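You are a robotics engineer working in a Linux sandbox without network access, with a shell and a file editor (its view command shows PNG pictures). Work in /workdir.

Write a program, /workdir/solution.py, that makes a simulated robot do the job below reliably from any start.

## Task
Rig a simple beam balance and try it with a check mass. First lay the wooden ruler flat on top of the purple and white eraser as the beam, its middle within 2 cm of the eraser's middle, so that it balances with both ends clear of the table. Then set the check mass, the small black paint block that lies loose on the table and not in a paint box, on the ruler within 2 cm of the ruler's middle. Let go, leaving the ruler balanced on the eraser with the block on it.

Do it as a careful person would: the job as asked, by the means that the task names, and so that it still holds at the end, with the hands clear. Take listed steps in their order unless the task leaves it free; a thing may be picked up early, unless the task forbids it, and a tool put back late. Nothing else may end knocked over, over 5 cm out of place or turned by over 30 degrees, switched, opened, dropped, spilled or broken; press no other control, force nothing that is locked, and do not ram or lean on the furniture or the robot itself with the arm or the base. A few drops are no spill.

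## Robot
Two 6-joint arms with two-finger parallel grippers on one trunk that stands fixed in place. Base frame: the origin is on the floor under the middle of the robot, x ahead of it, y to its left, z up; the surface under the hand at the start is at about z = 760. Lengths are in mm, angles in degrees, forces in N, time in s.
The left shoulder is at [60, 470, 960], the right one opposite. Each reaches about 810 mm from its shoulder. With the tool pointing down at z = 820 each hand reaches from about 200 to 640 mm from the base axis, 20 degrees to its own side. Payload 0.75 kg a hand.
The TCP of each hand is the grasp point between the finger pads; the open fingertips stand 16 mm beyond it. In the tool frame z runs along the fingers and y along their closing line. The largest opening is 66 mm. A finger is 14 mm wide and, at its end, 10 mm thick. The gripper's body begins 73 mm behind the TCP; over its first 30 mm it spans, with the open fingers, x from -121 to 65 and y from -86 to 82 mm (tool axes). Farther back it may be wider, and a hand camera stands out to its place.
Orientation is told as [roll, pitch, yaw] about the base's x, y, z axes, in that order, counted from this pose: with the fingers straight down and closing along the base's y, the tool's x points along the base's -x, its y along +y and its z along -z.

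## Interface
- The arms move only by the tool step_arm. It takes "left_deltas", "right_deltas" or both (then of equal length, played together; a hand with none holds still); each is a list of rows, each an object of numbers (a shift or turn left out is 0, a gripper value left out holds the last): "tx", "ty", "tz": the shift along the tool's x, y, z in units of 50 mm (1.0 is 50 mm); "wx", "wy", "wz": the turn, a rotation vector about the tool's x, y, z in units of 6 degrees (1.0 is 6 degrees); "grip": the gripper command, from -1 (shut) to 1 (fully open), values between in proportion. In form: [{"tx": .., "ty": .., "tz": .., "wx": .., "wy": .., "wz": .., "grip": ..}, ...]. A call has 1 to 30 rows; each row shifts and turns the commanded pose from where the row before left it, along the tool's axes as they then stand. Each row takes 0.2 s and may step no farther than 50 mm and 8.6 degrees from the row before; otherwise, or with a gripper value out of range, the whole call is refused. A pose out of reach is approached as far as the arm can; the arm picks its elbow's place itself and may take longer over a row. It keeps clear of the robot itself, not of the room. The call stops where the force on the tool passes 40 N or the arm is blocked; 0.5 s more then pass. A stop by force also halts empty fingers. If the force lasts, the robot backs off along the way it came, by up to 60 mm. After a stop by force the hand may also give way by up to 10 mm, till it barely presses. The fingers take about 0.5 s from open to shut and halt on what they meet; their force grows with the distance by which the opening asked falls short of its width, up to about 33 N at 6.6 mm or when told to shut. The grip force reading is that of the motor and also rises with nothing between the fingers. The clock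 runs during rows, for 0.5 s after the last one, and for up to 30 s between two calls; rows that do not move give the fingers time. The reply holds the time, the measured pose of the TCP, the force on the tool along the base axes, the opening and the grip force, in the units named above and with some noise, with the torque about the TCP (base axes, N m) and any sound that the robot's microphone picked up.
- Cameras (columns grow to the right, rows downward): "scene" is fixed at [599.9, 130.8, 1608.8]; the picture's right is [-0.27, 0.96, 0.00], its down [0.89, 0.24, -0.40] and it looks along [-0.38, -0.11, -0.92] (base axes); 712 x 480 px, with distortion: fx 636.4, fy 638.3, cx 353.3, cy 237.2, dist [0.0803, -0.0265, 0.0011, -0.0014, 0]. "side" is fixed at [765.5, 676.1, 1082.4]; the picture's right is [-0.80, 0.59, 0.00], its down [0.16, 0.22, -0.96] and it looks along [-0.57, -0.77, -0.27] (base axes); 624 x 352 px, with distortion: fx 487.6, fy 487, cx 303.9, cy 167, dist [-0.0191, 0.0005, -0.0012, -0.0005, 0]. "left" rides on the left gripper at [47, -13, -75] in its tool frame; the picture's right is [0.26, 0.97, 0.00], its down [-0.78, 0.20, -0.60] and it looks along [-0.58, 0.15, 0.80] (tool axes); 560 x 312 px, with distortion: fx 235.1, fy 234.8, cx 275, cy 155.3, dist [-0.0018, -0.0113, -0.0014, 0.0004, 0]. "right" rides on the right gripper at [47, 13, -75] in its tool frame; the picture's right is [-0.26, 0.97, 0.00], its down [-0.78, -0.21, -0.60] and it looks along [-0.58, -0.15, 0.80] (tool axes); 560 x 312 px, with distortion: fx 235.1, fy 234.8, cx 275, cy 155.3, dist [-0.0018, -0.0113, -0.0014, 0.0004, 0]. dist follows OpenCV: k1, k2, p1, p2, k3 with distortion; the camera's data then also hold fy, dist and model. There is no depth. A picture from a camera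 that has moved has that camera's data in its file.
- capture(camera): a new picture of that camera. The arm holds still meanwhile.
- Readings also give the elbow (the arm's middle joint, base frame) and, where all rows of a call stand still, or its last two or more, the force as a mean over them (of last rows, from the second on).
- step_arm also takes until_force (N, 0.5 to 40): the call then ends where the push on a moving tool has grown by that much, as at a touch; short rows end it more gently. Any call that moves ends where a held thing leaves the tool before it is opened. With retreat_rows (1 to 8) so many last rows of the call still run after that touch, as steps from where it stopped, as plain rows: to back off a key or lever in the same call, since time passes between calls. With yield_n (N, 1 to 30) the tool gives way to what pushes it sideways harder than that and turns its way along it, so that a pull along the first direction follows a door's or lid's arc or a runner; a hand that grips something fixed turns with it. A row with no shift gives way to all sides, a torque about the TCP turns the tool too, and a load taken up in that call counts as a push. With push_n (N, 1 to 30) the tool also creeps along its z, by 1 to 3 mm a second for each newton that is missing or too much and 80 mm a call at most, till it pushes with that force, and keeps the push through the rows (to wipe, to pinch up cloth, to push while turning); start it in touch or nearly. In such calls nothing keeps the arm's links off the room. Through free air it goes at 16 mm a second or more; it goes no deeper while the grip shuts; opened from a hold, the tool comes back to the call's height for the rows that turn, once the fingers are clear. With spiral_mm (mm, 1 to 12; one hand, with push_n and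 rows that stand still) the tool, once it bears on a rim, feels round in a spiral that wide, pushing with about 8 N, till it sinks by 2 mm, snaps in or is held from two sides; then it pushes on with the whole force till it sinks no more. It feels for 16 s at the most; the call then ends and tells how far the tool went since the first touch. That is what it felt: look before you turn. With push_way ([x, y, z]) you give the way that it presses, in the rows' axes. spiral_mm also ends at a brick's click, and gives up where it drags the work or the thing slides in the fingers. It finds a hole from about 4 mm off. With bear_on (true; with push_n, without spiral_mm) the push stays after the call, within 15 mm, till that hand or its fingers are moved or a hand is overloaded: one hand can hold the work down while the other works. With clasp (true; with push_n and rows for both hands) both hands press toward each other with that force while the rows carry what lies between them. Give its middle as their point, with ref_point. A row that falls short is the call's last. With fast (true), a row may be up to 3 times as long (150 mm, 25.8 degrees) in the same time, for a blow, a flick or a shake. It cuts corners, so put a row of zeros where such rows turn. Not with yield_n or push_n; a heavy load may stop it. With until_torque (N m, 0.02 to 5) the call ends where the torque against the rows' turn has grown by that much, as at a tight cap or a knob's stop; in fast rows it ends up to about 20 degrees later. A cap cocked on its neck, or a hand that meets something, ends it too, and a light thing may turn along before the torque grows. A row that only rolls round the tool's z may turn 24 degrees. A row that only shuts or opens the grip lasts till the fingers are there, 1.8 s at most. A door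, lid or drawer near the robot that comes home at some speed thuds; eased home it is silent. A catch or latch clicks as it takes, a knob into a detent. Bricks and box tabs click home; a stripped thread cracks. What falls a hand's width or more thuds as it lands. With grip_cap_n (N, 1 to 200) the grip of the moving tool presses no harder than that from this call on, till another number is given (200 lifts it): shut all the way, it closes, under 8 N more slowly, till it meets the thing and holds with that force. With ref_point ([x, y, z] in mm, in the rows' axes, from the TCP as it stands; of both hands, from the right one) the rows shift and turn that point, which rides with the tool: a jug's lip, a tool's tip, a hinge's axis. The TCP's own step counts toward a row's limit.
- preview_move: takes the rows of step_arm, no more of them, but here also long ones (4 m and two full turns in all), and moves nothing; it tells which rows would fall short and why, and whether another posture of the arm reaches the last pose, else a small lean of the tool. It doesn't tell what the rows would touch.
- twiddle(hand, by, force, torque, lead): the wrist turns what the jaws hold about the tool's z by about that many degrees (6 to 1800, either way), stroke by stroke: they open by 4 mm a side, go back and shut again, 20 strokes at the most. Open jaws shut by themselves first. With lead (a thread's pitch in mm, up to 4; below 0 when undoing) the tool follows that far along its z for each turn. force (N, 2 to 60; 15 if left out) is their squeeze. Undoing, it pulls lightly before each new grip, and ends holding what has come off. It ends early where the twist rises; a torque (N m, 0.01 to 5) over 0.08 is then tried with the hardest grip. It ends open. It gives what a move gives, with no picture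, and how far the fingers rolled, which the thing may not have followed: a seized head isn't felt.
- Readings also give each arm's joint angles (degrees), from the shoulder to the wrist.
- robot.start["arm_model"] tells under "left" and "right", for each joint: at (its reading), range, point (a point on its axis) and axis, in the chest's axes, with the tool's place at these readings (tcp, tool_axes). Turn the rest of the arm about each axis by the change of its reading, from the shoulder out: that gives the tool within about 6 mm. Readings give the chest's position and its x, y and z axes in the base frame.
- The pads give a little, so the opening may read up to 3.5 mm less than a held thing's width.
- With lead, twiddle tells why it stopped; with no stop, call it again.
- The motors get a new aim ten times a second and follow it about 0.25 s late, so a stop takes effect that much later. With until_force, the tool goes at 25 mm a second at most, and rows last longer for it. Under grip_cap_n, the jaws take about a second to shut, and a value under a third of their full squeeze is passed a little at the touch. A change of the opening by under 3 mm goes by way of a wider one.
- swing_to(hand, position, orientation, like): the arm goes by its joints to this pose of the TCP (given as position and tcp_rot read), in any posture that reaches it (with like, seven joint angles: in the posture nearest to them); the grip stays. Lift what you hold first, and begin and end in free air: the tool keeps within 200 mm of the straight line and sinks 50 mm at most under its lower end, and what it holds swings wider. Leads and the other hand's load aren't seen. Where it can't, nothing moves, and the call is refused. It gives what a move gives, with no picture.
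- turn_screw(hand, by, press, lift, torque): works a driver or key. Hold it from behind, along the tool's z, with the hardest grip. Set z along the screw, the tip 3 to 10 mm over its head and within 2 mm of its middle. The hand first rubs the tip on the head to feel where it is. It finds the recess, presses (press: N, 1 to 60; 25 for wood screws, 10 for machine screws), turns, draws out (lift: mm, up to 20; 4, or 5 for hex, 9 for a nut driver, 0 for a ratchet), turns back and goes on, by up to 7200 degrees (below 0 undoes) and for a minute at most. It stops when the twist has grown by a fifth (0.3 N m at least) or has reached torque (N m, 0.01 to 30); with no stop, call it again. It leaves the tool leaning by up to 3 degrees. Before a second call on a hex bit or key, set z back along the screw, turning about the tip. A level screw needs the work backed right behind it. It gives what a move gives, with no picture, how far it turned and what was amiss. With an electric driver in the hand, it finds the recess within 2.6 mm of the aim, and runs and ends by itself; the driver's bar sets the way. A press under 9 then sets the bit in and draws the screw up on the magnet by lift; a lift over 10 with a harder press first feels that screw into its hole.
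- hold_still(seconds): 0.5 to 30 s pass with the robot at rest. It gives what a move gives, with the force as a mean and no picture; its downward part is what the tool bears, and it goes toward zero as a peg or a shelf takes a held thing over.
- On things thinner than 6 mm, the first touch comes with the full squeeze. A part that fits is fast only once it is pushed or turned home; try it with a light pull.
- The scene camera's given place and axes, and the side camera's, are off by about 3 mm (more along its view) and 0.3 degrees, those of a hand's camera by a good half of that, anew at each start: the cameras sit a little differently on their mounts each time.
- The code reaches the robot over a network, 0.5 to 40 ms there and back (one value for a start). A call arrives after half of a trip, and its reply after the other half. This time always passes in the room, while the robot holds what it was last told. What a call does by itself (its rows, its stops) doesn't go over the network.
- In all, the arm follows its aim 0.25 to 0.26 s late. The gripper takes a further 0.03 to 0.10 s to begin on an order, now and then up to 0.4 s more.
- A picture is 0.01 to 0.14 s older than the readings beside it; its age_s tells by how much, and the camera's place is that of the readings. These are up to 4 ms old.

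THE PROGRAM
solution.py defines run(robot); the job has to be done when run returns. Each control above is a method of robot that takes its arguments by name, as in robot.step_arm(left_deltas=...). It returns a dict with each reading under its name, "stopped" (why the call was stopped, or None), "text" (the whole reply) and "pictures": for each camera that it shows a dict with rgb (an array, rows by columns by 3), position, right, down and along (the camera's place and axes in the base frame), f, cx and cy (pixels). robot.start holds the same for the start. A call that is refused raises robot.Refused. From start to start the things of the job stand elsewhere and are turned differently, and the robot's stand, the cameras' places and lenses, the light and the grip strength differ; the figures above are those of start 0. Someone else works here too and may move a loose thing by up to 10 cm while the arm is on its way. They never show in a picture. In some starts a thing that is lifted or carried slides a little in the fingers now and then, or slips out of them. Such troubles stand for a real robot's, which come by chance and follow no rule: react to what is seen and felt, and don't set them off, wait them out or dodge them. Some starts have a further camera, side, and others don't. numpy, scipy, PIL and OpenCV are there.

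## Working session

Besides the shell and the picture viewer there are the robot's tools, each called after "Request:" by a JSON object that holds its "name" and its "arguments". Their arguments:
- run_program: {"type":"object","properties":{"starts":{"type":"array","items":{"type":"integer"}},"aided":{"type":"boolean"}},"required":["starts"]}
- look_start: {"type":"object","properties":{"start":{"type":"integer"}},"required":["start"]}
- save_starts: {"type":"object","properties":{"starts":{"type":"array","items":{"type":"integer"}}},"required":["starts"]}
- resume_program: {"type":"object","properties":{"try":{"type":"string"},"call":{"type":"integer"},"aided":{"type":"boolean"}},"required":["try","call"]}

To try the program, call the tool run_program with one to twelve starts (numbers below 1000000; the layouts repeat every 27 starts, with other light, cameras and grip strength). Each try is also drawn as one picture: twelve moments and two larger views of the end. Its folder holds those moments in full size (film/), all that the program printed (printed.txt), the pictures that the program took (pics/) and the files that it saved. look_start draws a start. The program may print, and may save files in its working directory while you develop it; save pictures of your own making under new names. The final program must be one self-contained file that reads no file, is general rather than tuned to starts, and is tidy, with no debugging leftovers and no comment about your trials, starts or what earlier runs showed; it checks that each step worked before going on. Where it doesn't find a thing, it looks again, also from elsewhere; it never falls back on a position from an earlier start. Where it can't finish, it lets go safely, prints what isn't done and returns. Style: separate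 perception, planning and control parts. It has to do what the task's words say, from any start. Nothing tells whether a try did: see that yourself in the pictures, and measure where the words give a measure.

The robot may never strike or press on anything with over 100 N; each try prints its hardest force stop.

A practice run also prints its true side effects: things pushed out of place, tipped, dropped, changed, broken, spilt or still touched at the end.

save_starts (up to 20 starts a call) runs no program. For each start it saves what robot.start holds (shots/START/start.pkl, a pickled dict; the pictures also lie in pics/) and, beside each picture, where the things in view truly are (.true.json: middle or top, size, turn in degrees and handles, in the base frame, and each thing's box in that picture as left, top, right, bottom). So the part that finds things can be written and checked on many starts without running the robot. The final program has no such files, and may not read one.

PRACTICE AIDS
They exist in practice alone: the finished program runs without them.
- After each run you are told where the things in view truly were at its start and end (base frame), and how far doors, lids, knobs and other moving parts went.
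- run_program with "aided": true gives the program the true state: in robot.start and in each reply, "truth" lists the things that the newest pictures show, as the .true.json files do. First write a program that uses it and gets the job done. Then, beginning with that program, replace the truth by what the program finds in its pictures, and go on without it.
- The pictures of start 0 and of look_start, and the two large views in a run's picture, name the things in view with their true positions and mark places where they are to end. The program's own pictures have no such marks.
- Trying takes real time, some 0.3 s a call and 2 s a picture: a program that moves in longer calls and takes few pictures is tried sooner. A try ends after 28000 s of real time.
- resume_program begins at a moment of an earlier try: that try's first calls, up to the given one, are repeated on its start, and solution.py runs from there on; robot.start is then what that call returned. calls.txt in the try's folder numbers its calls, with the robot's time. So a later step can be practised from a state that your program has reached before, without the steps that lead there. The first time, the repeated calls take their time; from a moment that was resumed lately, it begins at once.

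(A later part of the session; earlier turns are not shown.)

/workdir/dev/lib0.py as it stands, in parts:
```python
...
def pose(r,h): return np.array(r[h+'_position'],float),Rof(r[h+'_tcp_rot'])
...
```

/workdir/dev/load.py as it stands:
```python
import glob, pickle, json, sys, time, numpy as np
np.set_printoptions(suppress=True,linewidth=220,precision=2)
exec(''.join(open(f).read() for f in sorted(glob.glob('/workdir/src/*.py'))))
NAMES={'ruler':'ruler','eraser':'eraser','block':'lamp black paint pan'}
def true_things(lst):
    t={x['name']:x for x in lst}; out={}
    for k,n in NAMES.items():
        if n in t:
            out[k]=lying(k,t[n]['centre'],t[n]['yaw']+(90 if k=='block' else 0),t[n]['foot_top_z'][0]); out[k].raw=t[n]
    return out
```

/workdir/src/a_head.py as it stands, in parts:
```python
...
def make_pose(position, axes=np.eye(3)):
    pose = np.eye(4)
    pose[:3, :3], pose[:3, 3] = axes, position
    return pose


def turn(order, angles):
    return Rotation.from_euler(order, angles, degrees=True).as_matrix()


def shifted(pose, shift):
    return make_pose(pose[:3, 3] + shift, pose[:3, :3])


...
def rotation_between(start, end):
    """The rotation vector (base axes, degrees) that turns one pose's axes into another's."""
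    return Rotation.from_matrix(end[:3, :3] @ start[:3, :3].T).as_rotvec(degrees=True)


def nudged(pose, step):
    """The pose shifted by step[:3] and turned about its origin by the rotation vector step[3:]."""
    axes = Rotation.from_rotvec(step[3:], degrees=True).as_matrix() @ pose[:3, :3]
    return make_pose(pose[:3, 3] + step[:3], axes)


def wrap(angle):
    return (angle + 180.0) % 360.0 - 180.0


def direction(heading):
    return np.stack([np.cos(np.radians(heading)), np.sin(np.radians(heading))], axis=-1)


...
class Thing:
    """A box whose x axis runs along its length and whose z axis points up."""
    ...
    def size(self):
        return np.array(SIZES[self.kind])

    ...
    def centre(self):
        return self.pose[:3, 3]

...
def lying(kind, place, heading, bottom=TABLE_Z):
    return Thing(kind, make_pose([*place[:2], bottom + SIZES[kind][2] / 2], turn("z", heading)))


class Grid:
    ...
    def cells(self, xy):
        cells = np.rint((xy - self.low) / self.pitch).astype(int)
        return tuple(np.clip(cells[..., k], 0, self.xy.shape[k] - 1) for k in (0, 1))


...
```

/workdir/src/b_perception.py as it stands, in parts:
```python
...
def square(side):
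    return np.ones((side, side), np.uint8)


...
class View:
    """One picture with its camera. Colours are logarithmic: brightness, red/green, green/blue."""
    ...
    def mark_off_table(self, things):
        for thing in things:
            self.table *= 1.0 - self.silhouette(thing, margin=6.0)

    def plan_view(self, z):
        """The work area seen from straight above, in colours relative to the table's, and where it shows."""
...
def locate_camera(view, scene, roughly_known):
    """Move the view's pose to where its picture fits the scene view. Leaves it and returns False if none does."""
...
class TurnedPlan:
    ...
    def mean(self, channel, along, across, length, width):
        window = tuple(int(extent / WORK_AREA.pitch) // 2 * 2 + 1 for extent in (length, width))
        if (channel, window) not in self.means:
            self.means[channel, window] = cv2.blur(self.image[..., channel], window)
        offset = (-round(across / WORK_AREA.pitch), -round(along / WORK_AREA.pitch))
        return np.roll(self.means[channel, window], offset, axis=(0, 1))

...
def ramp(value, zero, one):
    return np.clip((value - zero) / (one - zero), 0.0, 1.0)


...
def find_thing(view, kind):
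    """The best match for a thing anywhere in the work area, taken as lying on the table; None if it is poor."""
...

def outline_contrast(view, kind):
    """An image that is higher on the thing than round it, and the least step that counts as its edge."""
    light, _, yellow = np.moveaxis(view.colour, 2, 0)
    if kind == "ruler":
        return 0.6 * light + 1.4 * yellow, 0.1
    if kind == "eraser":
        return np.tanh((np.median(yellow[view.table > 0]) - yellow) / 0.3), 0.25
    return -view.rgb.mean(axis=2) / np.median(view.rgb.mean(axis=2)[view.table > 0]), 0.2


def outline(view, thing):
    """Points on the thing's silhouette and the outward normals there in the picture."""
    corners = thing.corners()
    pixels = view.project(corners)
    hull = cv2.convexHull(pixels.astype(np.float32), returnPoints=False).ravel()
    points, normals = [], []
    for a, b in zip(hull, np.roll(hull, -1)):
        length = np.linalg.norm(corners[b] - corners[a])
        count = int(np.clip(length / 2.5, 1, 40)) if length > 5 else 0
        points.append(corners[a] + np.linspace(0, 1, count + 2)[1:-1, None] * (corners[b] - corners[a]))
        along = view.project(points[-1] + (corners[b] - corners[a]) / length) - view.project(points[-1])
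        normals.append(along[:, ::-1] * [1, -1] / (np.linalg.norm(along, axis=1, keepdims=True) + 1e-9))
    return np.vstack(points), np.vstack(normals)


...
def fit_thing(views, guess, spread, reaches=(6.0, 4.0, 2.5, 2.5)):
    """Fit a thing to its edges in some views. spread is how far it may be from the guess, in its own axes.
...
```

View /workdir/v/a.png

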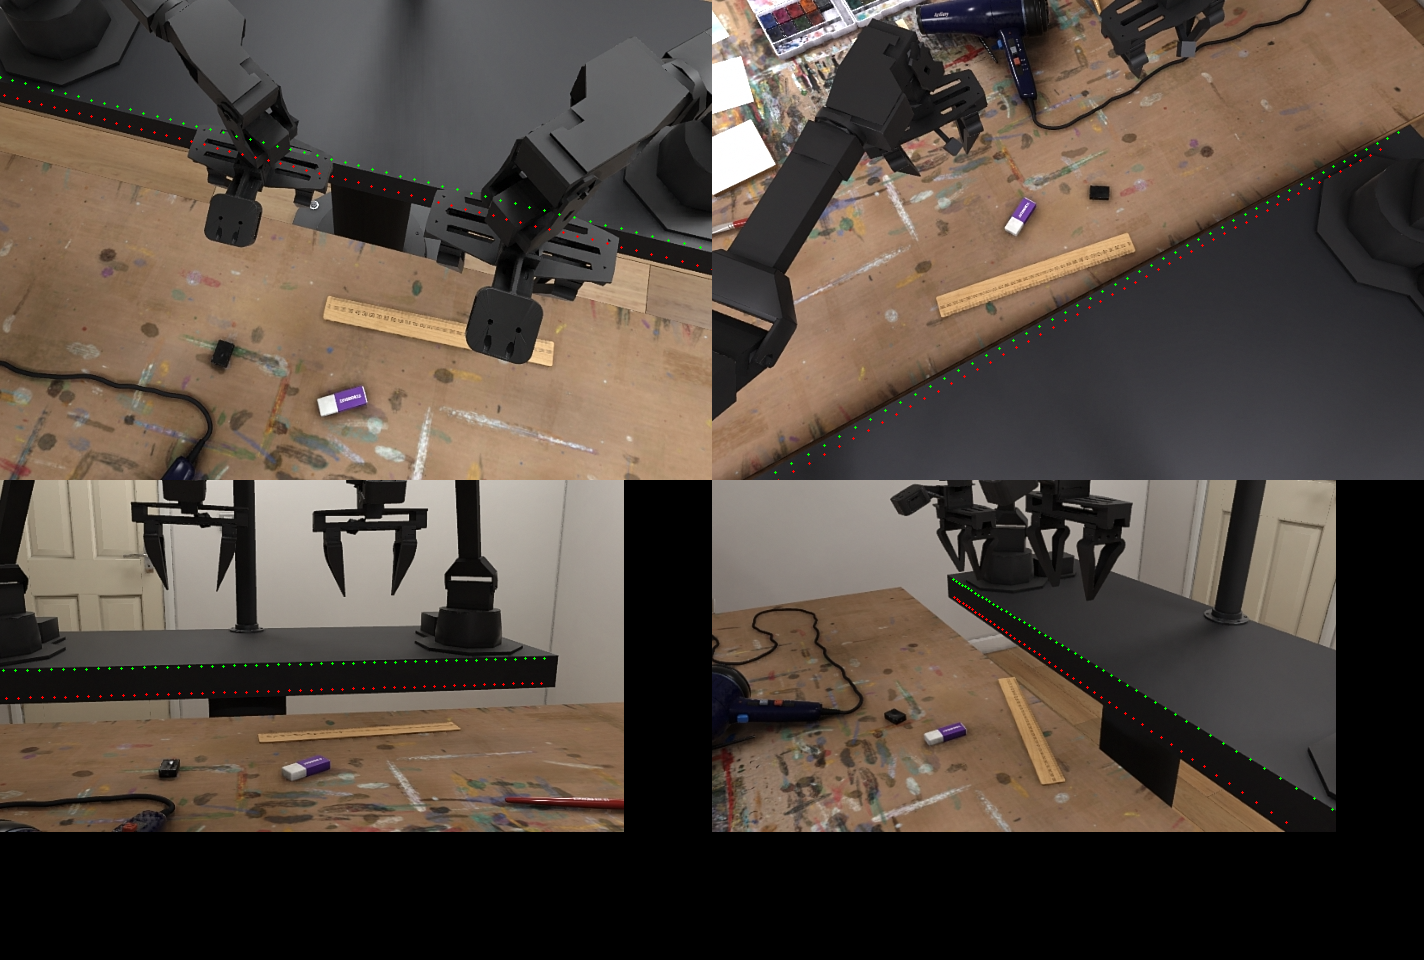

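```bash
cd /workdir; python3 - <<'E'
s=open('/workdir/src/b_perception.py').read()
old=s[s.index("def outline_contrast"):s.index("def outline(view")]
new='''def outline_contrast(view, kind):
    """An image that is higher on the thing than round it, and the least step that counts as its edge."""
    if kind == "ruler":
        return 0.6 * view.colour[..., 0] + 1.4 * view.colour[..., 2], 0.1
    relative = view.rgb / np.median(view.rgb[view.clear > 0], axis=0)
    if kind == "eraser":
        return relative[..., 2] - relative[..., 0], 0.15
    return -relative.mean(axis=2), 0.2


'''
s=s.replace(old,new)
open('/workdir/src/b_perception.py','w').write(s)
E
cat >> src/b_perception.py <<'E'

class Clutter:
    """How far each place of the work area is from what stands or lies on the table."""

    def __init__(self, scene, things):
        self.things = things
        colour, shown = scene.plan_view(TABLE_Z + 5.0)
        light, red, yellow = np.moveaxis(colour, 2, 0)
        other = WORK_AREA.xy[..., 0] > 330
        for thing in things.values():
            other &= self._gap_to(thing, WORK_AREA.xy) > 12
        dark = ((light < -0.85) & other).astype(np.uint8)
        coloured = ((np.abs(red) > 0.3) | (np.abs(yellow) > 0.3) | (light > 0.4)) & other
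        self.maps = {"tall": self._distances(cv2.morphologyEx(dark, cv2.MORPH_OPEN, square(7))),
                     "low": self._distances(cv2.morphologyEx(dark, cv2.MORPH_OPEN, square(2))),
                     "doubtful": self._distances(cv2.morphologyEx(coloured.astype(np.uint8), cv2.MORPH_OPEN,
                                                                  square(3)) | ~shown)}

    @staticmethod
    def _distances(mask):
        return cv2.distanceTransform((mask == 0).astype(np.uint8), cv2.DIST_L2, 3) * WORK_AREA.pitch

    @staticmethod
    def _gap_to(thing, xy):
        local = (xy - thing.centre[:2]) @ thing.pose[:2, :2]
        return np.linalg.norm(np.maximum(np.abs(local) - thing.size[:2] / 2, 0.0), axis=-1)

    def gap(self, name, xy):
        """Distance from points to one of the maps or to one of the job's things."""
        if name in self.maps:
            return self.maps[name][WORK_AREA.cells(xy)]
        return self._gap_to(self.things[name], xy) if name in self.things else np.full(xy.shape[:-1], np.inf)

E
cat > src/c_planning.py <<'E'

# ======================================================================================== planning

TIPS_TO_WRIST = 216.0
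WRIST_REACH = 586.0
PLATFORM_FRONT_X = 175.0
RELAY_COST = 8.0


@dataclass
class Grasp:
    """The hand's heading is `turn` from the thing's; it stands `offset` short of its middle and leans forward."""
    hand: str
    turn: float
    offset: float
    lean: float

    def width(self, thing):
        return thing.size[1] if self.turn % 180 == 0 else thing.size[0]

    def tips_pose(self, thing):
        """Where the fingertips' midpoint is when they are level with the thing's underside."""
        position = [*(-self.offset * direction(self.turn)), -thing.size[2] / 2]
        return thing.pose @ make_pose(position, turn("yz", [-self.lean, self.turn]) @ TOOL_DOWN)


@dataclass
class Transfer:
    grasp: Grasp
    target: Thing
    support: str


def grasp_choices(kind):
    """Rows of turn, offset and lean, and how much each is disliked."""
    if kind == "ruler":
        axes = (0, 180), np.arange(-40, 41, 10), np.arange(-12, 13, 4)
    else:
        axes = (0, 90, 180, 270), (0,), np.arange(-15, 36, 5)
    rows = np.stack(np.meshgrid(*axes), axis=-1).reshape(-1, 3).astype(float)
    lean_cost = (rows[:, 2] / (6.0 if kind == "ruler" else 14.0)) ** 2
    return rows, (rows[:, 1] / 20) ** 2 + lean_cost + 0.3 * (rows[:, 0] % 180 != 0)


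def points_about(xy, heading, local):
    """Points given along and across a heading, for any number of places; they get the last axis but one."""
    along, across = direction(heading)[..., None, :], direction(heading + 90.0)[..., None, :]
    return xy[..., None, :] + local[..., :1] * along + local[..., 1:] * across


def footprint(kind):
    length, width, _ = SIZES[kind]
    return np.array([[x, y] for x in np.linspace(-length / 2, length / 2, int(length / 12) + 1)
                     for y in (-width / 2, width / 2)])


def closeness(clutter, name, points, near, far):
    """1 where the points come within `near` of something, falling to 0 at `far`."""
    return ramp(clutter.gap(name, points).min(axis=-1), far, near) ** 2


class Planner:
    """Chooses hand, grasp and heading for moving one thing, by way of the table if no hand reaches both ends.

    A place is a row of x, y and the thing's heading.
    """

    def __init__(self, clutter, kind):
        self.clutter, self.kind = clutter, kind
        self.others = [name for name in SIZES if name != kind]

    def hand_cost(self, hand, places, grasps, ignoring=()):
        """For every place and grasp: the cost of reaching it and of the room that the gripper needs."""
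        turns, offsets, leans = grasps.T
        heading = wrap(places[:, 2:] + turns)
        tips = places[:, None, :2] - offsets[:, None] * direction(heading)
        wrist = tips - (TIPS_TO_WRIST * np.sin(np.radians(leans)))[:, None] * direction(heading) - SHOULDERS[hand][:2]
        reach = np.hypot(np.linalg.norm(wrist, axis=-1), 60.0)
        roll = heading - np.degrees(np.arctan2(wrist[..., 1], wrist[..., 0]))
        cost = 3 * ramp(reach, WRIST_REACH - 35, WRIST_REACH) ** 2 + 4 * ramp(np.abs(heading), 70, 130) ** 2
        half_width = np.where(turns % 180 == 0, SIZES[self.kind][1], SIZES[self.kind][0]) / 2
        fingers = np.array([[x, y] for x in (-7, 7) for y in (-1, 1)]) * np.stack(
            [np.ones_like(turns), half_width + 18], axis=-1)[:, None]
        fingers = points_about(tips, heading, fingers)
        for name in ["low"] + [other for other in self.others if other not in ignoring]:
            cost += 12 * closeness(self.clutter, name, fingers, 0, 18)
        body = points_about(tips, heading, np.array([[120, 0], [60, -85], [60, 85], [-65, 0]]))
        cost += closeness(self.clutter, "tall", body, 0, 30)
        cost += 10 * ramp(body[..., 0].min(axis=-1), PLATFORM_FRONT_X + 10, PLATFORM_FRONT_X - 60) * (np.abs(leans) > 5)
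        return np.where((reach > WRIST_REACH) | (np.abs(roll) > 162) | (np.abs(heading) > 130), np.inf, cost)

    def lying_cost(self, places, ignoring=()):
        """How little room the thing would have at each place."""
        points = points_about(places[:, :2], places[:, 2], footprint(self.kind))
        cost = 1.5 * closeness(self.clutter, "doubtful", points, 0, 15)
        cost += 15 * closeness(self.clutter, "low", points, 0, 25) + 30 * closeness(self.clutter, "tall", points, 5, 35)
        for name in self.others:
            if name not in ignoring:
                cost += 30 * closeness(self.clutter, name, points, 0, 30) + 2 * closeness(self.clutter, name, points, 0, 80)
        return cost + 50 * ramp(points[..., 0].min(axis=-1), PLATFORM_FRONT_X + 35, PLATFORM_FRONT_X + 10)

    def carrying_cost(self, start, places, grasps):
        """For every place and grasp: the turn on the way there and what the thing would sweep over."""
        cost = np.zeros((len(places), len(grasps)))
        share = np.linspace(0.1, 0.9, 9)
        for grasp_turn in np.unique(grasps[:, 0]):
            swing = wrap(places[:, 2] + grasp_turn) - wrap(start[2] + grasp_turn)
            xy = start[:2] + share[:, None] * (places[:, None, :2] - start[:2])
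            points = points_about(xy, start[2] + share * swing[:, None], footprint(self.kind)[[0, 1, -2, -1]])
            points = points.reshape(len(places), -1, 2)
            swept = 20 * closeness(self.clutter, "tall", points, 5, 30)
            swept += 50 * ramp(points[..., 0].min(axis=-1), PLATFORM_FRONT_X + 25, PLATFORM_FRONT_X + 5)
            cost[:, grasps[:, 0] == grasp_turn] = (swept + (swing / 120) ** 2)[:, None]
        return cost

    def goal_places(self, support):
        """Centred on the support; lying along it gives the widest base to rest on."""
        headings = support.heading + np.arange(0.0, 360.0, 5.0)
        places = np.column_stack([np.tile(support.centre[:2], (len(headings), 1)), headings])
        cost = 2 * np.sin(np.radians(headings - support.heading)) ** 2
        return places, cost + self.lying_cost(places, ignoring=(support.kind, "eraser"))

    def table_places(self):
        """Places on the table between the arms, no nearer to its edge than things already lie."""
        nearest = np.clip(min(thing.centre[0] for thing in self.clutter.things.values()), 310, 350)
        axes = np.arange(nearest, 460, 15), np.arange(-150, 151, 15), np.arange(0, 360, 15)
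        places = np.stack(np.meshgrid(*axes), axis=-1).reshape(-1, 3).astype(float)
        cost = RELAY_COST + self.lying_cost(places)
        if self.kind == "ruler":
            cost += 2 * np.cos(np.radians(places[:, 2])) ** 2
        return places[cost < RELAY_COST + 20], cost[cost < RELAY_COST + 20]

    def plan(self, thing, support, held=None):
        """The next move of a thing toward its support, or just to a free place if that is None."""
        grasps, dislike = grasp_choices(self.kind)
        start = np.array([*thing.centre[:2], thing.heading])
        spots, spot_cost = self.table_places()
        options = []
        if support is None:
            spot_cost = spot_cost + 30 * closeness(self.clutter, self.kind, points_about(
                spots[:, :2], spots[:, 2], footprint(self.kind)), 0, 50)
        else:
            goals, goal_cost = self.goal_places(support)
            on_goal = (support.kind, "eraser")
            finish = {hand: (self.hand_cost(hand, goals, grasps, on_goal) + goal_cost[:, None]).min(axis=0) + dislike
                      for hand in HANDS}
            spot_cost = spot_cost + np.min([(self.hand_cost(hand, spots, grasps) + finish[hand]).min(axis=1)
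                                            for hand in HANDS], axis=0)
            options.append((goals, goal_cost, on_goal, support.top, support.kind))
        options.append((spots, spot_cost, (), TABLE_Z, "table"))

        if held is not None:
            grasps, dislike = np.array([[held.turn, held.offset, held.lean]]), np.zeros(1)
        best_cost, best = np.inf, None
        for hand in HANDS if held is None else (held.hand,):
            taking = dislike + (self.hand_cost(hand, start[None], grasps)[0] if held is None else 0.0)
            for places, place_cost, ignoring, level, name in options:
                cost = (taking + place_cost[:, None] + self.hand_cost(hand, places, grasps, ignoring)
                        + self.carrying_cost(start, places, grasps))
                if cost.size and cost.min() < best_cost:
                    place, grasp = np.unravel_index(cost.argmin(), cost.shape)
                    best_cost = cost.min()
                    best = Transfer(Grasp(hand, *grasps[grasp]),
                                    lying(self.kind, places[place], places[place, 2], level), name)
        self.cost = best_cost  # DEV
        return best

E
cat > dev/t_plan.py <<'E'
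exec(open('/workdir/dev/load.py').read())
tiles=[]
for i in map(int,sys.argv[1:]):
    s=pickle.load(open(f'shots/{i}/start.pkl','rb')); v=View(s['pictures']['scene'])
    T=true_things(json.load(open(f'shots/{i}/pics/000_scene.true.json'))['things']); t0=time.time()
    c0=Clutter(v,T)
    for k in('tall','low'): c0.maps[k][WORK_AREA.xy[...,0]<560]=100   # arms are not parked in these pictures
    c0.maps['doubtful'][WORK_AREA.xy[...,0]<560]=100
    for k,sup in(('ruler','eraser'),('block','ruler')):
        for n in range(3):
            P=Planner(c0,k); tr=P.plan(T[k],T[sup])
            if tr is None: print(i,k,'NO PLAN'); break
            g=tr.grasp
            print(i,k,g.hand,f'hd {wrap(T[k].heading+g.turn):.0f}->{wrap(tr.target.heading+g.turn):.0f} turn {g.turn:.0f} off {g.offset:.0f} lean {g.lean:.0f}',tr.support,tr.target.centre,f'cross {wrap(2*(tr.target.heading-T[sup].heading))/2:.0f} cost {P.cost:.1f}',round(time.time()-t0,1))
            T[k]=tr.target
            if tr.support!='table': break
E
python3 dev/t_plan.py $(seq 0 26)
```

```text
0 ruler left hd -87->-64 turn 180 off 10 lean 4 eraser [475.   76.  773.5] cross -5 cost 1.3 2.5
0 block right hd 89->46 turn 90 off 0 lean 35 ruler [475.  76. 780.] cross 20 cost 7.9 4.1
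1 ruler right hd -6->33 turn 180 off 20 lean 8 eraser [431.   17.  773.5] cross 50 cost 4.9 2.7
1 block right hd 26->38 turn 180 off 0 lean 15 ruler [431.  17. 780.] cross 5 cost 2.4 4.2
2 ruler left hd 78->-4 turn 180 off 10 lean 0 eraser [478.   99.  773.5] cross 0 cost 0.9 3.0
2 block right hd -11->-30 turn 0 off 0 lean 0 table [350. -15. 765.] cross -26 cost 8.2 4.5
2 block left hd -30->-9 turn 0 off 0 lean 5 ruler [478.  99. 780.] cross -5 cost 0.2 6.1
3 ruler left hd 73->1 turn 0 off 10 lean 4 eraser [438.   16.  773.5] cross 0 cost 3.1 2.9
3 block right hd 20->66 turn 270 off 0 lean 15 ruler [438.  16. 780.] cross -25 cost 3.4 4.4
4 ruler left hd -71->-73 turn 180 off 20 lean 4 eraser [467.   38.  773.5] cross 65 cost 3.6 2.6
4 block right hd -22->37 turn 270 off 0 lean 25 ruler [467.  38. 780.] cross 20 cost 4.5 4.0
5 ruler left hd 85->64 turn 0 off 0 lean 0 eraser [466.   97.  773.5] cross 25 cost 0.7 2.9
5 block left hd -53->-31 turn 90 off 0 lean 20 ruler [466.  97. 780.] cross -5 cost 3.5 4.3
6 ruler left hd -99->-54 turn 180 off 10 lean 4 eraser [358.  -22.  773.5] cross 5 cost 1.9 1.9
6 block right hd -32->31 turn 270 off 0 lean 0 ruler [358. -22. 780.] cross -5 cost 0.6 3.4
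7 ruler left hd 85->66 turn 180 off -10 lean 0 eraser [479.   88.  773.5] cross 25 cost 1.5 3.7
7 block left hd -79->-84 turn 0 off 0 lean 35 ruler [479.  88. 780.] cross 30 cost 8.1 5.4
8 ruler left hd -80->-36 turn 0 off 10 lean 4 eraser [468.   63.  773.5] cross 40 cost 2.3 3.1
8 block right hd 59->54 turn 270 off 0 lean 30 ruler [468.  63. 780.] cross 0 cost 5.5 4.7
9 ruler left hd 102->60 turn 180 off 0 lean 0 table [327.   15.  761.5] cross -61 cost 10.4 3.2
9 ruler right hd 60->-29 turn 180 off 0 lean 0 eraser [ 385.  -113.   773.5] cross 30 cost 1.5 6.4
9 block right hd 8->-24 turn 0 off 0 lean 0 ruler [ 385. -113.  780.] cross 5 cost 0.1 8.3
10 ruler left hd -16->-69 turn 0 off 0 lean 0 eraser [288.  111.  773.5] cross -70 cost 2.0 3.2
10 block right hd 16->76 turn 0 off 0 lean 20 ruler [288. 111. 780.] cross -35 cost 3.0 4.8
11 ruler left hd 93->51 turn 180 off 0 lean 0 eraser [385.  122.  773.5] cross 5 cost 0.8 2.7
11 block right hd 78->61 turn 180 off 0 lean 30 ruler [385. 122. 780.] cross 10 cost 5.7 4.5
12 ruler left hd 74->80 turn 0 off 0 lean 0 eraser [451.  146.  773.5] cross -25 cost 0.5 4.5
12 block right hd 82->75 turn 270 off 0 lean 5 table [350.  15. 765.] cross 85 cost 9.1 5.6
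12 block left hd -15->70 turn 180 off 0 lean 0 ruler [451. 146. 780.] cross -10 cost 0.6 6.8
13 ruler left hd 19->59 turn 180 off -10 lean 0 eraser [312.  -34.  773.5] cross -55 cost 2.3 3.6
13 block right hd -43->49 turn 0 off 0 lean 0 ruler [312. -34. 780.] cross -10 cost 0.6 5.4
14 ruler left hd 71->-42 turn 0 off 20 lean 4 eraser [496.   67.  773.5] cross 10 cost 2.7 2.8
14 block right hd 9->48 turn 270 off 0 lean 35 ruler [496.  67. 780.] cross 0 cost 7.7 4.1
15 ruler left hd -80->-83 turn 180 off 0 lean 0 eraser [366.  139.  773.5] cross 40 cost 1.2 2.3
15 block left hd -84->-3 turn 270 off 0 lean 25 ruler [366. 139. 780.] cross -10 cost 5.0 3.8
16 ruler right hd -82->-29 turn 180 off -20 lean 0 eraser [380.  -88.  773.5] cross -40 cost 4.7 2.8
16 block right hd -85->-34 turn 180 off 0 lean 0 ruler [380. -88. 780.] cross -5 cost 0.4 3.8
17 ruler right hd -96->-60 turn 180 off -10 lean 0 eraser [444.  -80.  773.5] cross 25 cost 1.7 2.9
17 block right hd -57->-60 turn 0 off 0 lean 0 ruler [444. -80. 780.] cross 0 cost 0.0 4.0
18 ruler left hd -81->-77 turn 0 off 0 lean 0 eraser [351.  124.  773.5] cross 10 cost 0.3 3.1
18 block right hd 83->73 turn 180 off 0 lean 25 ruler [351. 124. 780.] cross -30 cost 5.3 4.1
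19 ruler left hd -84->-69 turn 0 off 0 lean 0 eraser [440.   86.  773.5] cross 0 cost 0.2 2.4
19 block right hd 87->51 turn 270 off 0 lean 30 ruler [440.  86. 780.] cross 30 cost 6.6 4.0
20 ruler left hd 89->51 turn 0 off 0 lean 0 eraser [487.  211.  773.5] cross 15 cost 0.7 2.9
20 block right hd 72->60 turn 0 off 0 lean 0 table [350.   0. 765.] cross 9 cost 8.1 4.2
20 block left hd 60->51 turn 0 off 0 lean 0 ruler [487. 211. 780.] cross 0 cost 0.1 5.5
21 ruler left hd 81->64 turn 180 off 0 lean 0 eraser [445.  162.  773.5] cross 0 cost 0.2 3.1
21 block right hd 41->30 turn 270 off 0 lean 0 table [350. -45. 765.] cross 56 cost 9.2 4.1
21 block left hd -60->-81 turn 180 off 0 lean 10 ruler [445. 162. 780.] cross 35 cost 1.4 5.1
22 ruler left hd 74->73 turn 180 off 0 lean 0 eraser [431.   89.  773.5] cross 0 cost 0.0 2.5
22 block right hd -59->58 turn 0 off 0 lean 30 ruler [431.  89. 780.] cross -15 cost 6.8 3.3
23 ruler left hd -78->-35 turn 0 off 0 lean 0 eraser [396.  137.  773.5] cross -5 cost 0.2 2.6
23 block right hd 38->60 turn 270 off 0 lean 35 ruler [396. 137. 780.] cross 5 cost 7.8 4.2
24 ruler left hd -90->-35 turn 0 off 0 lean 0 eraser [377.  165.  773.5] cross -5 cost 0.7 3.1
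24 block left hd -34->-35 turn 0 off 0 lean 35 ruler [377. 165. 780.] cross 0 cost 8.0 4.3
25 ruler left hd 89->72 turn 180 off 0 lean 0 eraser [425.  126.  773.5] cross -5 cost 0.4 2.5
25 block right hd -54->57 turn 180 off 0 lean 35 ruler [425. 126. 780.] cross -15 cost 9.0 3.7
26 ruler left hd 5->76 turn 180 off 0 lean 0 eraser [377.   95.  773.5] cross -15 cost 0.5 2.6
26 block right hd -73->61 turn 0 off 0 lean 25 ruler [377.  95. 780.] cross -15 cost 4.8 3.8
```

```bash
cd /workdir; sed -i 's/np.arange(-15, 36, 5)/np.arange(-15, 26, 5)/' src/c_planning.py; cat > src/d_control.py <<'E'

# ========================================================================================= control

PARKING = {"left": np.array([300.0, 510.0, 1000.0]), "right": np.array([300.0, -510.0, 1000.0])}
TRAVEL_Z = TABLE_Z + 130.0


class Interrupted(Exception):
    """A step did not go as planned; the job looks again and takes it from there."""


def roll_pitch_yaw(pose):
    return Rotation.from_matrix(pose[:3, :3] @ TOOL_DOWN).as_euler("xyz", degrees=True)


def tcp_of(tips):
    return shifted(tips, -TCP_TO_TIPS * tips[:3, 2])


def row_between(start, end):
    """The step_arm row that takes the fingertips from one pose to another."""
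    step = np.linalg.inv(tcp_of(start)) @ tcp_of(end)
    values = [*(step[:3, 3] / 50.0), *(Rotation.from_matrix(step[:3, :3]).as_rotvec(degrees=True) / 6.0)]
    return dict(zip(("tx", "ty", "tz", "wx", "wy", "wz"), map(float, values)))


class Arm:
    """One arm, steered by the pose of the midpoint of its fingertips in the scene camera's map."""

    def __init__(self, robot, hand):
        self.robot, self.hand = robot, hand
        self.error = np.zeros(6)
        self.located_at = None
        self.holding = False
        self._note(robot.start)

    def _note(self, reply):
        tcp = make_pose(reply[f"{self.hand}_position"], turn("xyz", reply[f"{self.hand}_tcp_rot"]) @ TOOL_DOWN)
        self.reading = shifted(tcp, TCP_TO_TIPS * tcp[:3, 2])
        self.gap = reply[f"{self.hand}_finger_gap"]
        self.support = reply.get(f"{self.hand}_mean force", reply[f"{self.hand}_ft_force"])[2]

    @property
    def pose(self):
        return nudged(self.reading, self.error)

    def play(self, rows):
        for first in range(0, len(rows), 30):
            reply = self.robot.step_arm(**{f"{self.hand}_deltas": rows[first:first + 30]})
            self._note(reply)
            dev_step(self, reply, len(rows))  # DEV
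            if reply["stopped"]:
                raise Interrupted(f"the {self.hand} hand was stopped: {reply['stopped']}")
            if self.holding and self.gap < 6.0:
                raise Interrupted(f"the {self.hand} hand has lost its load")

    def move(self, goal, stride=35.0):
        """One smooth straight move. The soft joints leave the hand up to a centimetre off."""
        start, goal = self.reading, nudged(goal, -self.error)
        shift, swing = goal[:3, 3] - start[:3, 3], roll_pitch_yaw(goal) - roll_pitch_yaw(start)
        count = int(1.5 * max(np.linalg.norm(shift) / stride, np.linalg.norm(swing) / (stride / 5))) + 1
        share = np.linspace(0.0, 1.0, count + 1)
        path = [make_pose(start[:3, 3] + s * shift, turn("xyz", roll_pitch_yaw(start) + s * swing) @ TOOL_DOWN)
                for s in share * share * (3 - 2 * share)]
        self.play([row_between(a, b) for a, b in zip(path, path[1:])] + [{}])

    def is_at(self, goal, tolerance):
        return (np.linalg.norm(goal[:3, 3] - self.pose[:3, 3]) < tolerance
                and np.linalg.norm(rotation_between(self.pose, goal)) < 0.3 + 0.3 * tolerance)

    def settle(self, goal, tolerance, stride=20.0):
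        """Move, then make up for what the joints' friction and sag leave."""
        for _ in range(6):
            if self.is_at(goal, tolerance):
                return
            self.move(goal, stride)
        if not self.is_at(goal, tolerance + 6.0):
            raise Interrupted(f"the {self.hand} hand cannot get where it should")

    def travel(self, goal):
        """Go up, across and down, clear of everything on the table."""
        level = max(TRAVEL_Z, goal[2, 3])
        if np.linalg.norm(goal[:2, 3] - self.pose[:2, 3]) > 60:
            if self.pose[2, 3] < TRAVEL_Z - 25:
                self.move(shifted(self.pose, [0, 0, TRAVEL_Z - self.pose[2, 3]]))
            self.move(shifted(goal, [0, 0, level - goal[2, 3]]))
        self.move(goal)

    def park(self):
        if np.linalg.norm(self.pose[:3, 3] - PARKING[self.hand]) > 40:
            self.travel(make_pose(PARKING[self.hand], TOOL_DOWN))

    def step_along(self, line, rise):
        """A small step up or down that also steers back onto the vertical through a pose."""
        self.move(shifted(line, [0, 0, self.pose[2, 3] + rise - line[2, 3]]))

    def rise(self, height):
        """Lift straight up. Small steps keep the hand from swerving while the joints' friction turns round."""
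        line = self.pose
        for _ in range(14):
            risen = self.pose[2, 3] - line[2, 3]
            if risen > min(height, 6.0):
                break
            self.step_along(line, 3.0)
        if height > 6.0:
            self.move(shifted(line, [0, 0, height]), stride=15.0)

    def touch_down(self, goal, beyond):
        """Sink until something bears the hand, at most `beyond` below the goal. Returns whether it does."""
        lag, least = 0.0, np.inf
        while self.pose[2, 3] > goal[2, 3] - beyond:
            before = self.pose[2, 3]
            least = min(least, self.support)
            self.step_along(goal, -1.5)
            lag = max(0.0, lag + 1.5 - (before - self.pose[2, 3]) - 0.3)
            if lag > 2.0 and self.support > 0.0:
                return True
        return False

    def set_opening(self, opening, rows=1):
        if opening > 0:
            self.holding = False
        openings = np.linspace(self.gap, opening, rows + 1)[1:]
        self.play([{"grip": float(np.clip(2 * value / FULL_OPENING - 1, -1, 1))} for value in openings] + [{}, {}])

    def look(self, scene, things):
        """Take a picture, and learn from it how far the hand truly is from its reading."""
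        reply = self.robot.capture(camera=self.hand)
        view = View(reply["pictures"][self.hand])
        mount = np.linalg.inv(self.reading) @ view.pose
        view.pose = self.pose @ mount
        view.mark_off_table(things)
        near = self.located_at is not None and np.linalg.norm(self.reading[:3] - self.located_at[:3]) < 50
        view.located = locate_camera(view, scene, near)
        if view.located:
            true = view.pose @ np.linalg.inv(mount)
            self.error = np.concatenate([true[:3, 3] - self.reading[:3, 3], rotation_between(self.reading, true)])
            self.located_at = self.reading
        dev_look(self, reply, view, things)  # DEV
        return view

E
cat > src/e_job.py <<'E'

# ============================================================================================= job

ON_TABLE = (5.0, 5.0, 0.01, 0.01, 0.01, 8.0)
ANY_LEVEL = (6.0, 6.0, 8.0, 1.0, 3.0, 4.0)
IN_HAND = (8.0, 1.5, 4.0, 0.5, 3.0, 1.5)
CARRY_HEIGHT = 38.0


class Job:
    def __init__(self, robot):
        self.robot = robot
        self.arms = {hand: Arm(robot, hand) for hand in HANDS}
        self.scene = None
        self.things = {}
        self.last_view = None

    def scene_view(self):
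        reply = self.robot.capture(camera="scene")
        dev_scene(reply)  # DEV
        return View(reply["pictures"]["scene"])

    def survey(self):
        for arm in self.arms.values():
            arm.park()
        self.scene = self.scene_view()
        for kind in SIZES:
            found = find_thing(self.scene, kind)
            if found is not None:
                self.things[kind], shares = fit_thing([self.scene], found, ON_TABLE)
                dev_thing("survey", self.things[kind], shares, self.scene.score)  # DEV
        self.scene.mark_off_table(self.things.values())

    def confirm(self, arm, kind):
        view = arm.look(self.scene, self.things.values())
        thing, shares = fit_thing([self.scene, view], self.things[kind], ANY_LEVEL if kind == "ruler" else ON_TABLE)
        dev_thing("confirm", thing, shares)  # DEV
        if shares[1] < 0.5:
            raise Interrupted(f"the {kind} is no longer where it was")
        return thing

    def pick(self, kind, grasp):
        arm = self.arms[grasp.hand]
        thing = self.things[kind]
        arm.travel(shifted(grasp.tips_pose(thing), [0, 0, 70]))
        thing = self.confirm(arm, kind)
        arm.set_opening(grasp.width(thing) + 24)
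        for height in (38.0, thing.size[2] + 10):
            arm.settle(shifted(grasp.tips_pose(thing), [0, 0, height]), 2.5)
        thing = self.confirm(arm, kind)
        arm.settle(shifted(grasp.tips_pose(thing), [0, 0, 8.0]), 1.5)
        if not arm.touch_down(grasp.tips_pose(thing), 8.0):
            raise Interrupted("no touch")
        thing = self.confirm(arm, kind)
        arm.set_opening(0.0, rows=4)
        if abs(arm.gap - grasp.width(thing) + 1.5) > 4.0:
            raise Interrupted(f"the fingers have missed the {kind}")
        arm.holding = True
        hold = np.linalg.inv(arm.pose) @ thing.pose
        hold[1, 3] = 0.0
        dev_hold(hold)  # DEV
        arm.rise(CARRY_HEIGHT)
        return hold

    def put(self, transfer, hold):
        arm, target = self.arms[transfer.grasp.hand], transfer.target
        goal = target.pose @ np.linalg.inv(hold)
        above = [0, 0, TABLE_Z + CARRY_HEIGHT - target.bottom]
        arm.settle(shifted(arm.pose, [0, 0, goal[2, 3] + above[2] - arm.pose[2, 3]]), 4.0)
        arm.move(shifted(goal, above), stride=20.0)
        others = [thing for kind, thing in self.things.items() if kind != target.kind]
        for height in (above[2], 10.0):
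            arm.settle(shifted(goal, [0, 0, height]), 2.5)
            view = arm.look(self.scene, others + [Thing(target.kind, arm.pose @ hold)])
            if target.kind == "ruler":
                held, shares = fit_thing([view], Thing("ruler", arm.pose @ hold), IN_HAND)
                dev_thing("held", held, shares)  # DEV
                dev_hold(np.linalg.inv(arm.pose) @ held.pose)  # DEV
            goal = target.pose @ np.linalg.inv(hold)
        arm.settle(shifted(goal, [0, 0, 5.0]), 1.5)
        touched = arm.touch_down(goal, 6.0)
        print("   touched", touched, arm.pose[:3, 3] - goal[:3, 3])  # DEV
        arm.look(self.scene, others + [Thing(target.kind, arm.pose @ hold)])  # DEV
        arm.set_opening(arm.gap + 10, rows=3)
        arm.set_opening(arm.gap + 16, rows=2)
        arm.rise(55.0)
        arm.set_opening(FULL_OPENING)
        self.last_view = arm.look(self.scene, others + [target])

    def back_off(self):
        for arm in self.arms.values():
            arm.set_opening(FULL_OPENING)
            if arm.pose[2, 3] < TABLE_Z + 40:
                arm.rise(50.0)

    def run(self):
        todo = [("ruler", "eraser"), ("block", "ruler")]
        for _ in range(7):
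            self.survey()
            if len(todo) == 1:
                self.things["ruler"] = beam
            if not todo:
                return
            kind, support = todo[0]
            transfer = Planner(Clutter(self.scene, self.things), kind).plan(self.things[kind], self.things[support])
            print("PLAN", kind, transfer.grasp, transfer.support, transfer.target.centre, transfer.target.heading)  # DEV
            try:
                self.put(transfer, self.pick(kind, transfer.grasp))
                if transfer.support != "table":
                    todo.pop(0)
                    beam = transfer.target
            except Interrupted as reason:
                print("INTERRUPTED", reason)
                self.back_off()


def run(robot):
    try:  # DEV
        Job(robot).run()
    finally:  # DEV
        dev_save()  # DEV
E
cat > dev/hooks.py <<'E'


import pickle
np.set_printoptions(suppress=True, linewidth=220, precision=1, floatmode='fixed')
DEV_LOG = []
DEV_NAMES = {'ruler': 'ruler', 'eraser': 'eraser', 'lamp black paint pan': 'block'}
DEV_LAST = {}
def dev_truth(reply):
    for t in reply.get('truth', []) or []:
        if t['name'] in DEV_NAMES:
            v = (t['centre'], t['yaw'], t['tilt'])
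            if DEV_LAST.get(t['name']) != v:
                DEV_LAST[t['name']] = v; print('      TRUE', DEV_NAMES[t['name']], *v)
def dev_step(arm, reply, n):
    print('   .', arm.hand[0], reply['time_s'], 'n', n, arm.pose[:3, 3], roll_pitch_yaw(arm.pose), 'F', reply[arm.hand + '_ft_force'], 'T', reply[arm.hand + '_torque'], 'gap', arm.gap, reply[arm.hand + '_finger_force'], reply['stopped'] or '', [l for l in reply['text'].split('\n') if 'sound' in l or 'heard' in l or 'short' in l] or '')
    dev_truth(reply)
def dev_look(arm, reply, view, things):
    print('  LOOK', len(DEV_LOG), arm.hand, view.located, view.quality, 'err', arm.error, 'at', arm.pose[:3, 3])
    dev_truth(reply)
    DEV_LOG.append(dict(cam=arm.hand, pic=dict(reply['pictures'][arm.hand]), truth=reply.get('truth'), pose=view.pose, tips=arm.pose, reading=arm.reading, gap=arm.gap, things=[(t.kind, t.pose) for t in things], holding=arm.holding))
def dev_scene(reply):
    print('  SCENE', len(DEV_LOG)); dev_truth(reply)
    DEV_LOG.append(dict(cam='scene', pic=dict(reply['pictures']['scene']), truth=reply.get('truth')))
def dev_thing(tag, thing, shares, *more):
    print('  ', tag.upper(), thing.kind, thing.centre, f'hd {thing.heading:.1f} tilt {thing.tilt:.1f}', [round(float(s), 2) for s in shares], *[round(m, 2) for m in more])
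def dev_hold(hold):
    print('   HOLD', hold[:3, 3], Rotation.from_matrix(hold[:3, :3]).as_euler('xyz', degrees=True))
def dev_save():
    pickle.dump(DEV_LOG, open('log.pkl', 'wb'))
E
cat > dev/build.py <<'E'
import glob, sys, re
s=''.join(open(f).read() for f in sorted(glob.glob('/workdir/src/*.py')))
if 'final' in sys.argv:
    s=s.replace("    try:  # DEV\n        Job(robot).run()\n","    Job(robot).run()\n")
    s=''.join(l for l in s.splitlines(True) if not l.rstrip().endswith('# DEV'))
else: s+=open('/workdir/dev/hooks.py').read()
open('/workdir/solution.py','w').write(s); compile(s,'solution.py','exec')
E
python3 dev/build.py
```

```text
(no output)
```

Request:
{"name": "run_program", "arguments": {"starts": [22], "aided": true}}

```text
start 22: the program ran to its end; ended at 228 s after 168 calls; force stops 0; side effects: none; picture: runs/004_start22/film.png
truly, at the start (base frame, mm): ruler middle [297.0, 112.0, 761.0], turned -106.0 degrees; eraser middle [431.0, 89.0, 766.0], turned -107.0 degrees; lamp black paint pan middle [486.0, -142.0, 765.0], turned -149.0 degrees; dryer heat switch middle [653.0, -195.0, 801.0], slid to 16.0 (shut 0.0, open 16.0); dryer speed switch middle [672.0, -199.0, 805.0], slid to -0.0 (shut 0.0, open 16.0); wide wash brush middle [600.0, 280.0, 765.0], turned 78.0 degrees
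truly, at the end (base frame, mm): ruler middle [436.0, 88.0, 773.0], turned -108.0 degrees; eraser middle [431.0, 88.0, 766.0], turned -107.0 degrees; lamp black paint pan middle [436.0, 90.0, 779.0], turned -32.0 degrees; pencil middle [600.0, 480.0, 764.0], turned -78.0 degrees; eraser middle [600.0, 650.0, 766.0], turned -60.0 degrees; pen middle [650.0, 470.0, 765.0], turned -85.0 degrees; dryer cord middle [642.0, -571.0, 766.0]; wide wash brush middle [600.0, 280.0, 765.0], turned 78.0 degrees
truly, parts that move: dryer heat switch slides from 0 (shut) to 16 (open) mm: 16 at the start, 16 to 16 on the way, 16 at the end; dryer speed switch slides from 0 (shut) to 16 (open) mm: -0 at the start, -0 to -0 on the way, -0 at the end; cool shot button slides from 0 (shut) to 4 (open) mm: -0 at the start, -0 to -0 on the way, -0 at the end; dryer filter lid turns from 0 (shut) to 110 (open) degrees: -0 at the start, -0 to -0 on the way, -0 at the end
 F [-2.9, -2.9, -5.1] T [0.05, 0.02, 0.0] gap 46.0 0.2  
      TRUE eraser [431.0, 88.0, 766.0] -107.0 0
      TRUE eraser [600.0, 650.0, 766.0] -60.0 0
   . r 211.9 n 2 [431.5  95.4 783.2] [ -0.4 -26.0  57.9] F [21.0, 31.8, -5.6] T [-0.35, 0.18, 0.01] gap 46.0 0.0  
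      TRUE eraser [431.0, 88.0, 766.0] -107.0 0
      TRUE eraser [600.0, 650.0, 766.0] -60.0 0
   . r 212.8 n 2 [430.6  93.6 783.9] [ -0.5 -25.4  58.0] F [11.3, 15.5, -7.9] T [0.34, -0.12, -0.03] gap 46.0 0.1  
      TRUE eraser [431.0, 88.0, 766.0] -107.0 0
      TRUE eraser [600.0, 650.0, 766.0] -60.0 0
   . r 213.8 n 2 [430.9  93.1 785.4] [ -0.5 -25.4  57.8] F [8.1, 12.5, -7.5] T [-0.15, 0.03, 0.06] gap 46.0 0.0  
      TRUE eraser [431.0, 88.0, 766.0] -107.0 0
      TRUE eraser [600.0, 650.0, 766.0] -60.0 0
   . r 214.7 n 2 [432.5  93.6 789.2] [ -0.5 -25.6  57.8] F [-4.8, -6.3, -6.4] T [0.23, -0.2, 0.04] gap 46.0 0.0  
      TRUE eraser [431.0, 88.0, 766.0] -107.0 0
      TRUE eraser [600.0, 650.0, 766.0] -60.0 0
   . r 216.4 n 6 [432.7  92.7 838.1] [ -0.6 -26.1  57.7] F [21.8, 31.4, -2.5] T [-0.2, 0.24, 0.0] gap 46.0 0.0  
      TRUE eraser [431.0, 88.0, 766.0] -107.0 0
      TRUE eraser [600.0, 650.0, 766.0] -60.0 0
   . r 217.7 n 3 [432.8  92.7 838.6] [ -0.6 -26.2  57.7] F [10.3, 15.1, -4.8] T [0.08, -0.01, 0.0] gap 66.0 0.0  
      TRUE eraser [431.0, 88.0, 766.0] -107.0 0
      TRUE eraser [600.0, 650.0, 766.0] -60.0 0
  LOOK 19 right True (np.float64(0.87), np.float64(0.02), 2) err [-4.9  0.9  0.6 -0.3 -0.1 -2.2] at [432.7  93.0 838.1]
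      TRUE eraser [431.0, 88.0, 766.0] -107.0 0
      TRUE eraser [600.0, 650.0, 766.0] -60.0 0
   . r 220.9 n 4 [432.6  92.7 885.5] [ -0.6 -25.6  57.6] F [-3.3, -5.1, -8.3] T [0.31, -0.1, 0.05] gap 66.0 0.0  
      TRUE eraser [431.0, 88.0, 766.0] -107.0 0
      TRUE eraser [600.0, 650.0, 766.0] -60.0 0
   . r 227.0 n 28 [ 293.9 -509.3  995.0] [ 3.6 -1.0 -0.0] F [-2.7, 2.7, -8.6] T [-0.19, -0.32, -0.06] gap 66.0 0.2  
      TRUE eraser [431.0, 88.0, 766.0] -107.0 0
      TRUE eraser [600.0, 650.0, 766.0] -60.0 0
   . r 227.9 n 2 [ 299.2 -510.8 1004.1] [ 0.1 -0.7 -0.1] F [-11.5, 1.1, -8.4] T [0.04, -0.38, 0.03] gap 66.0 0.1  
      TRUE eraser [431.0, 88.0, 766.0] -107.0 0
      TRUE eraser [600.0, 650.0, 766.0] -60.0 0
  SCENE 20
      TRUE eraser [431.0, 88.0, 766.0] -107.0 0
      TRUE eraser [600.0, 650.0, 766.0] -60.0 0
   SURVEY ruler [439.8  90.3 761.5] hd 72.0 tilt 0.0 [0.99] 0.9
   SURVEY block [441.6  93.1 765.0] hd 56.4 tilt 0.0 [1.0] 0.88
```

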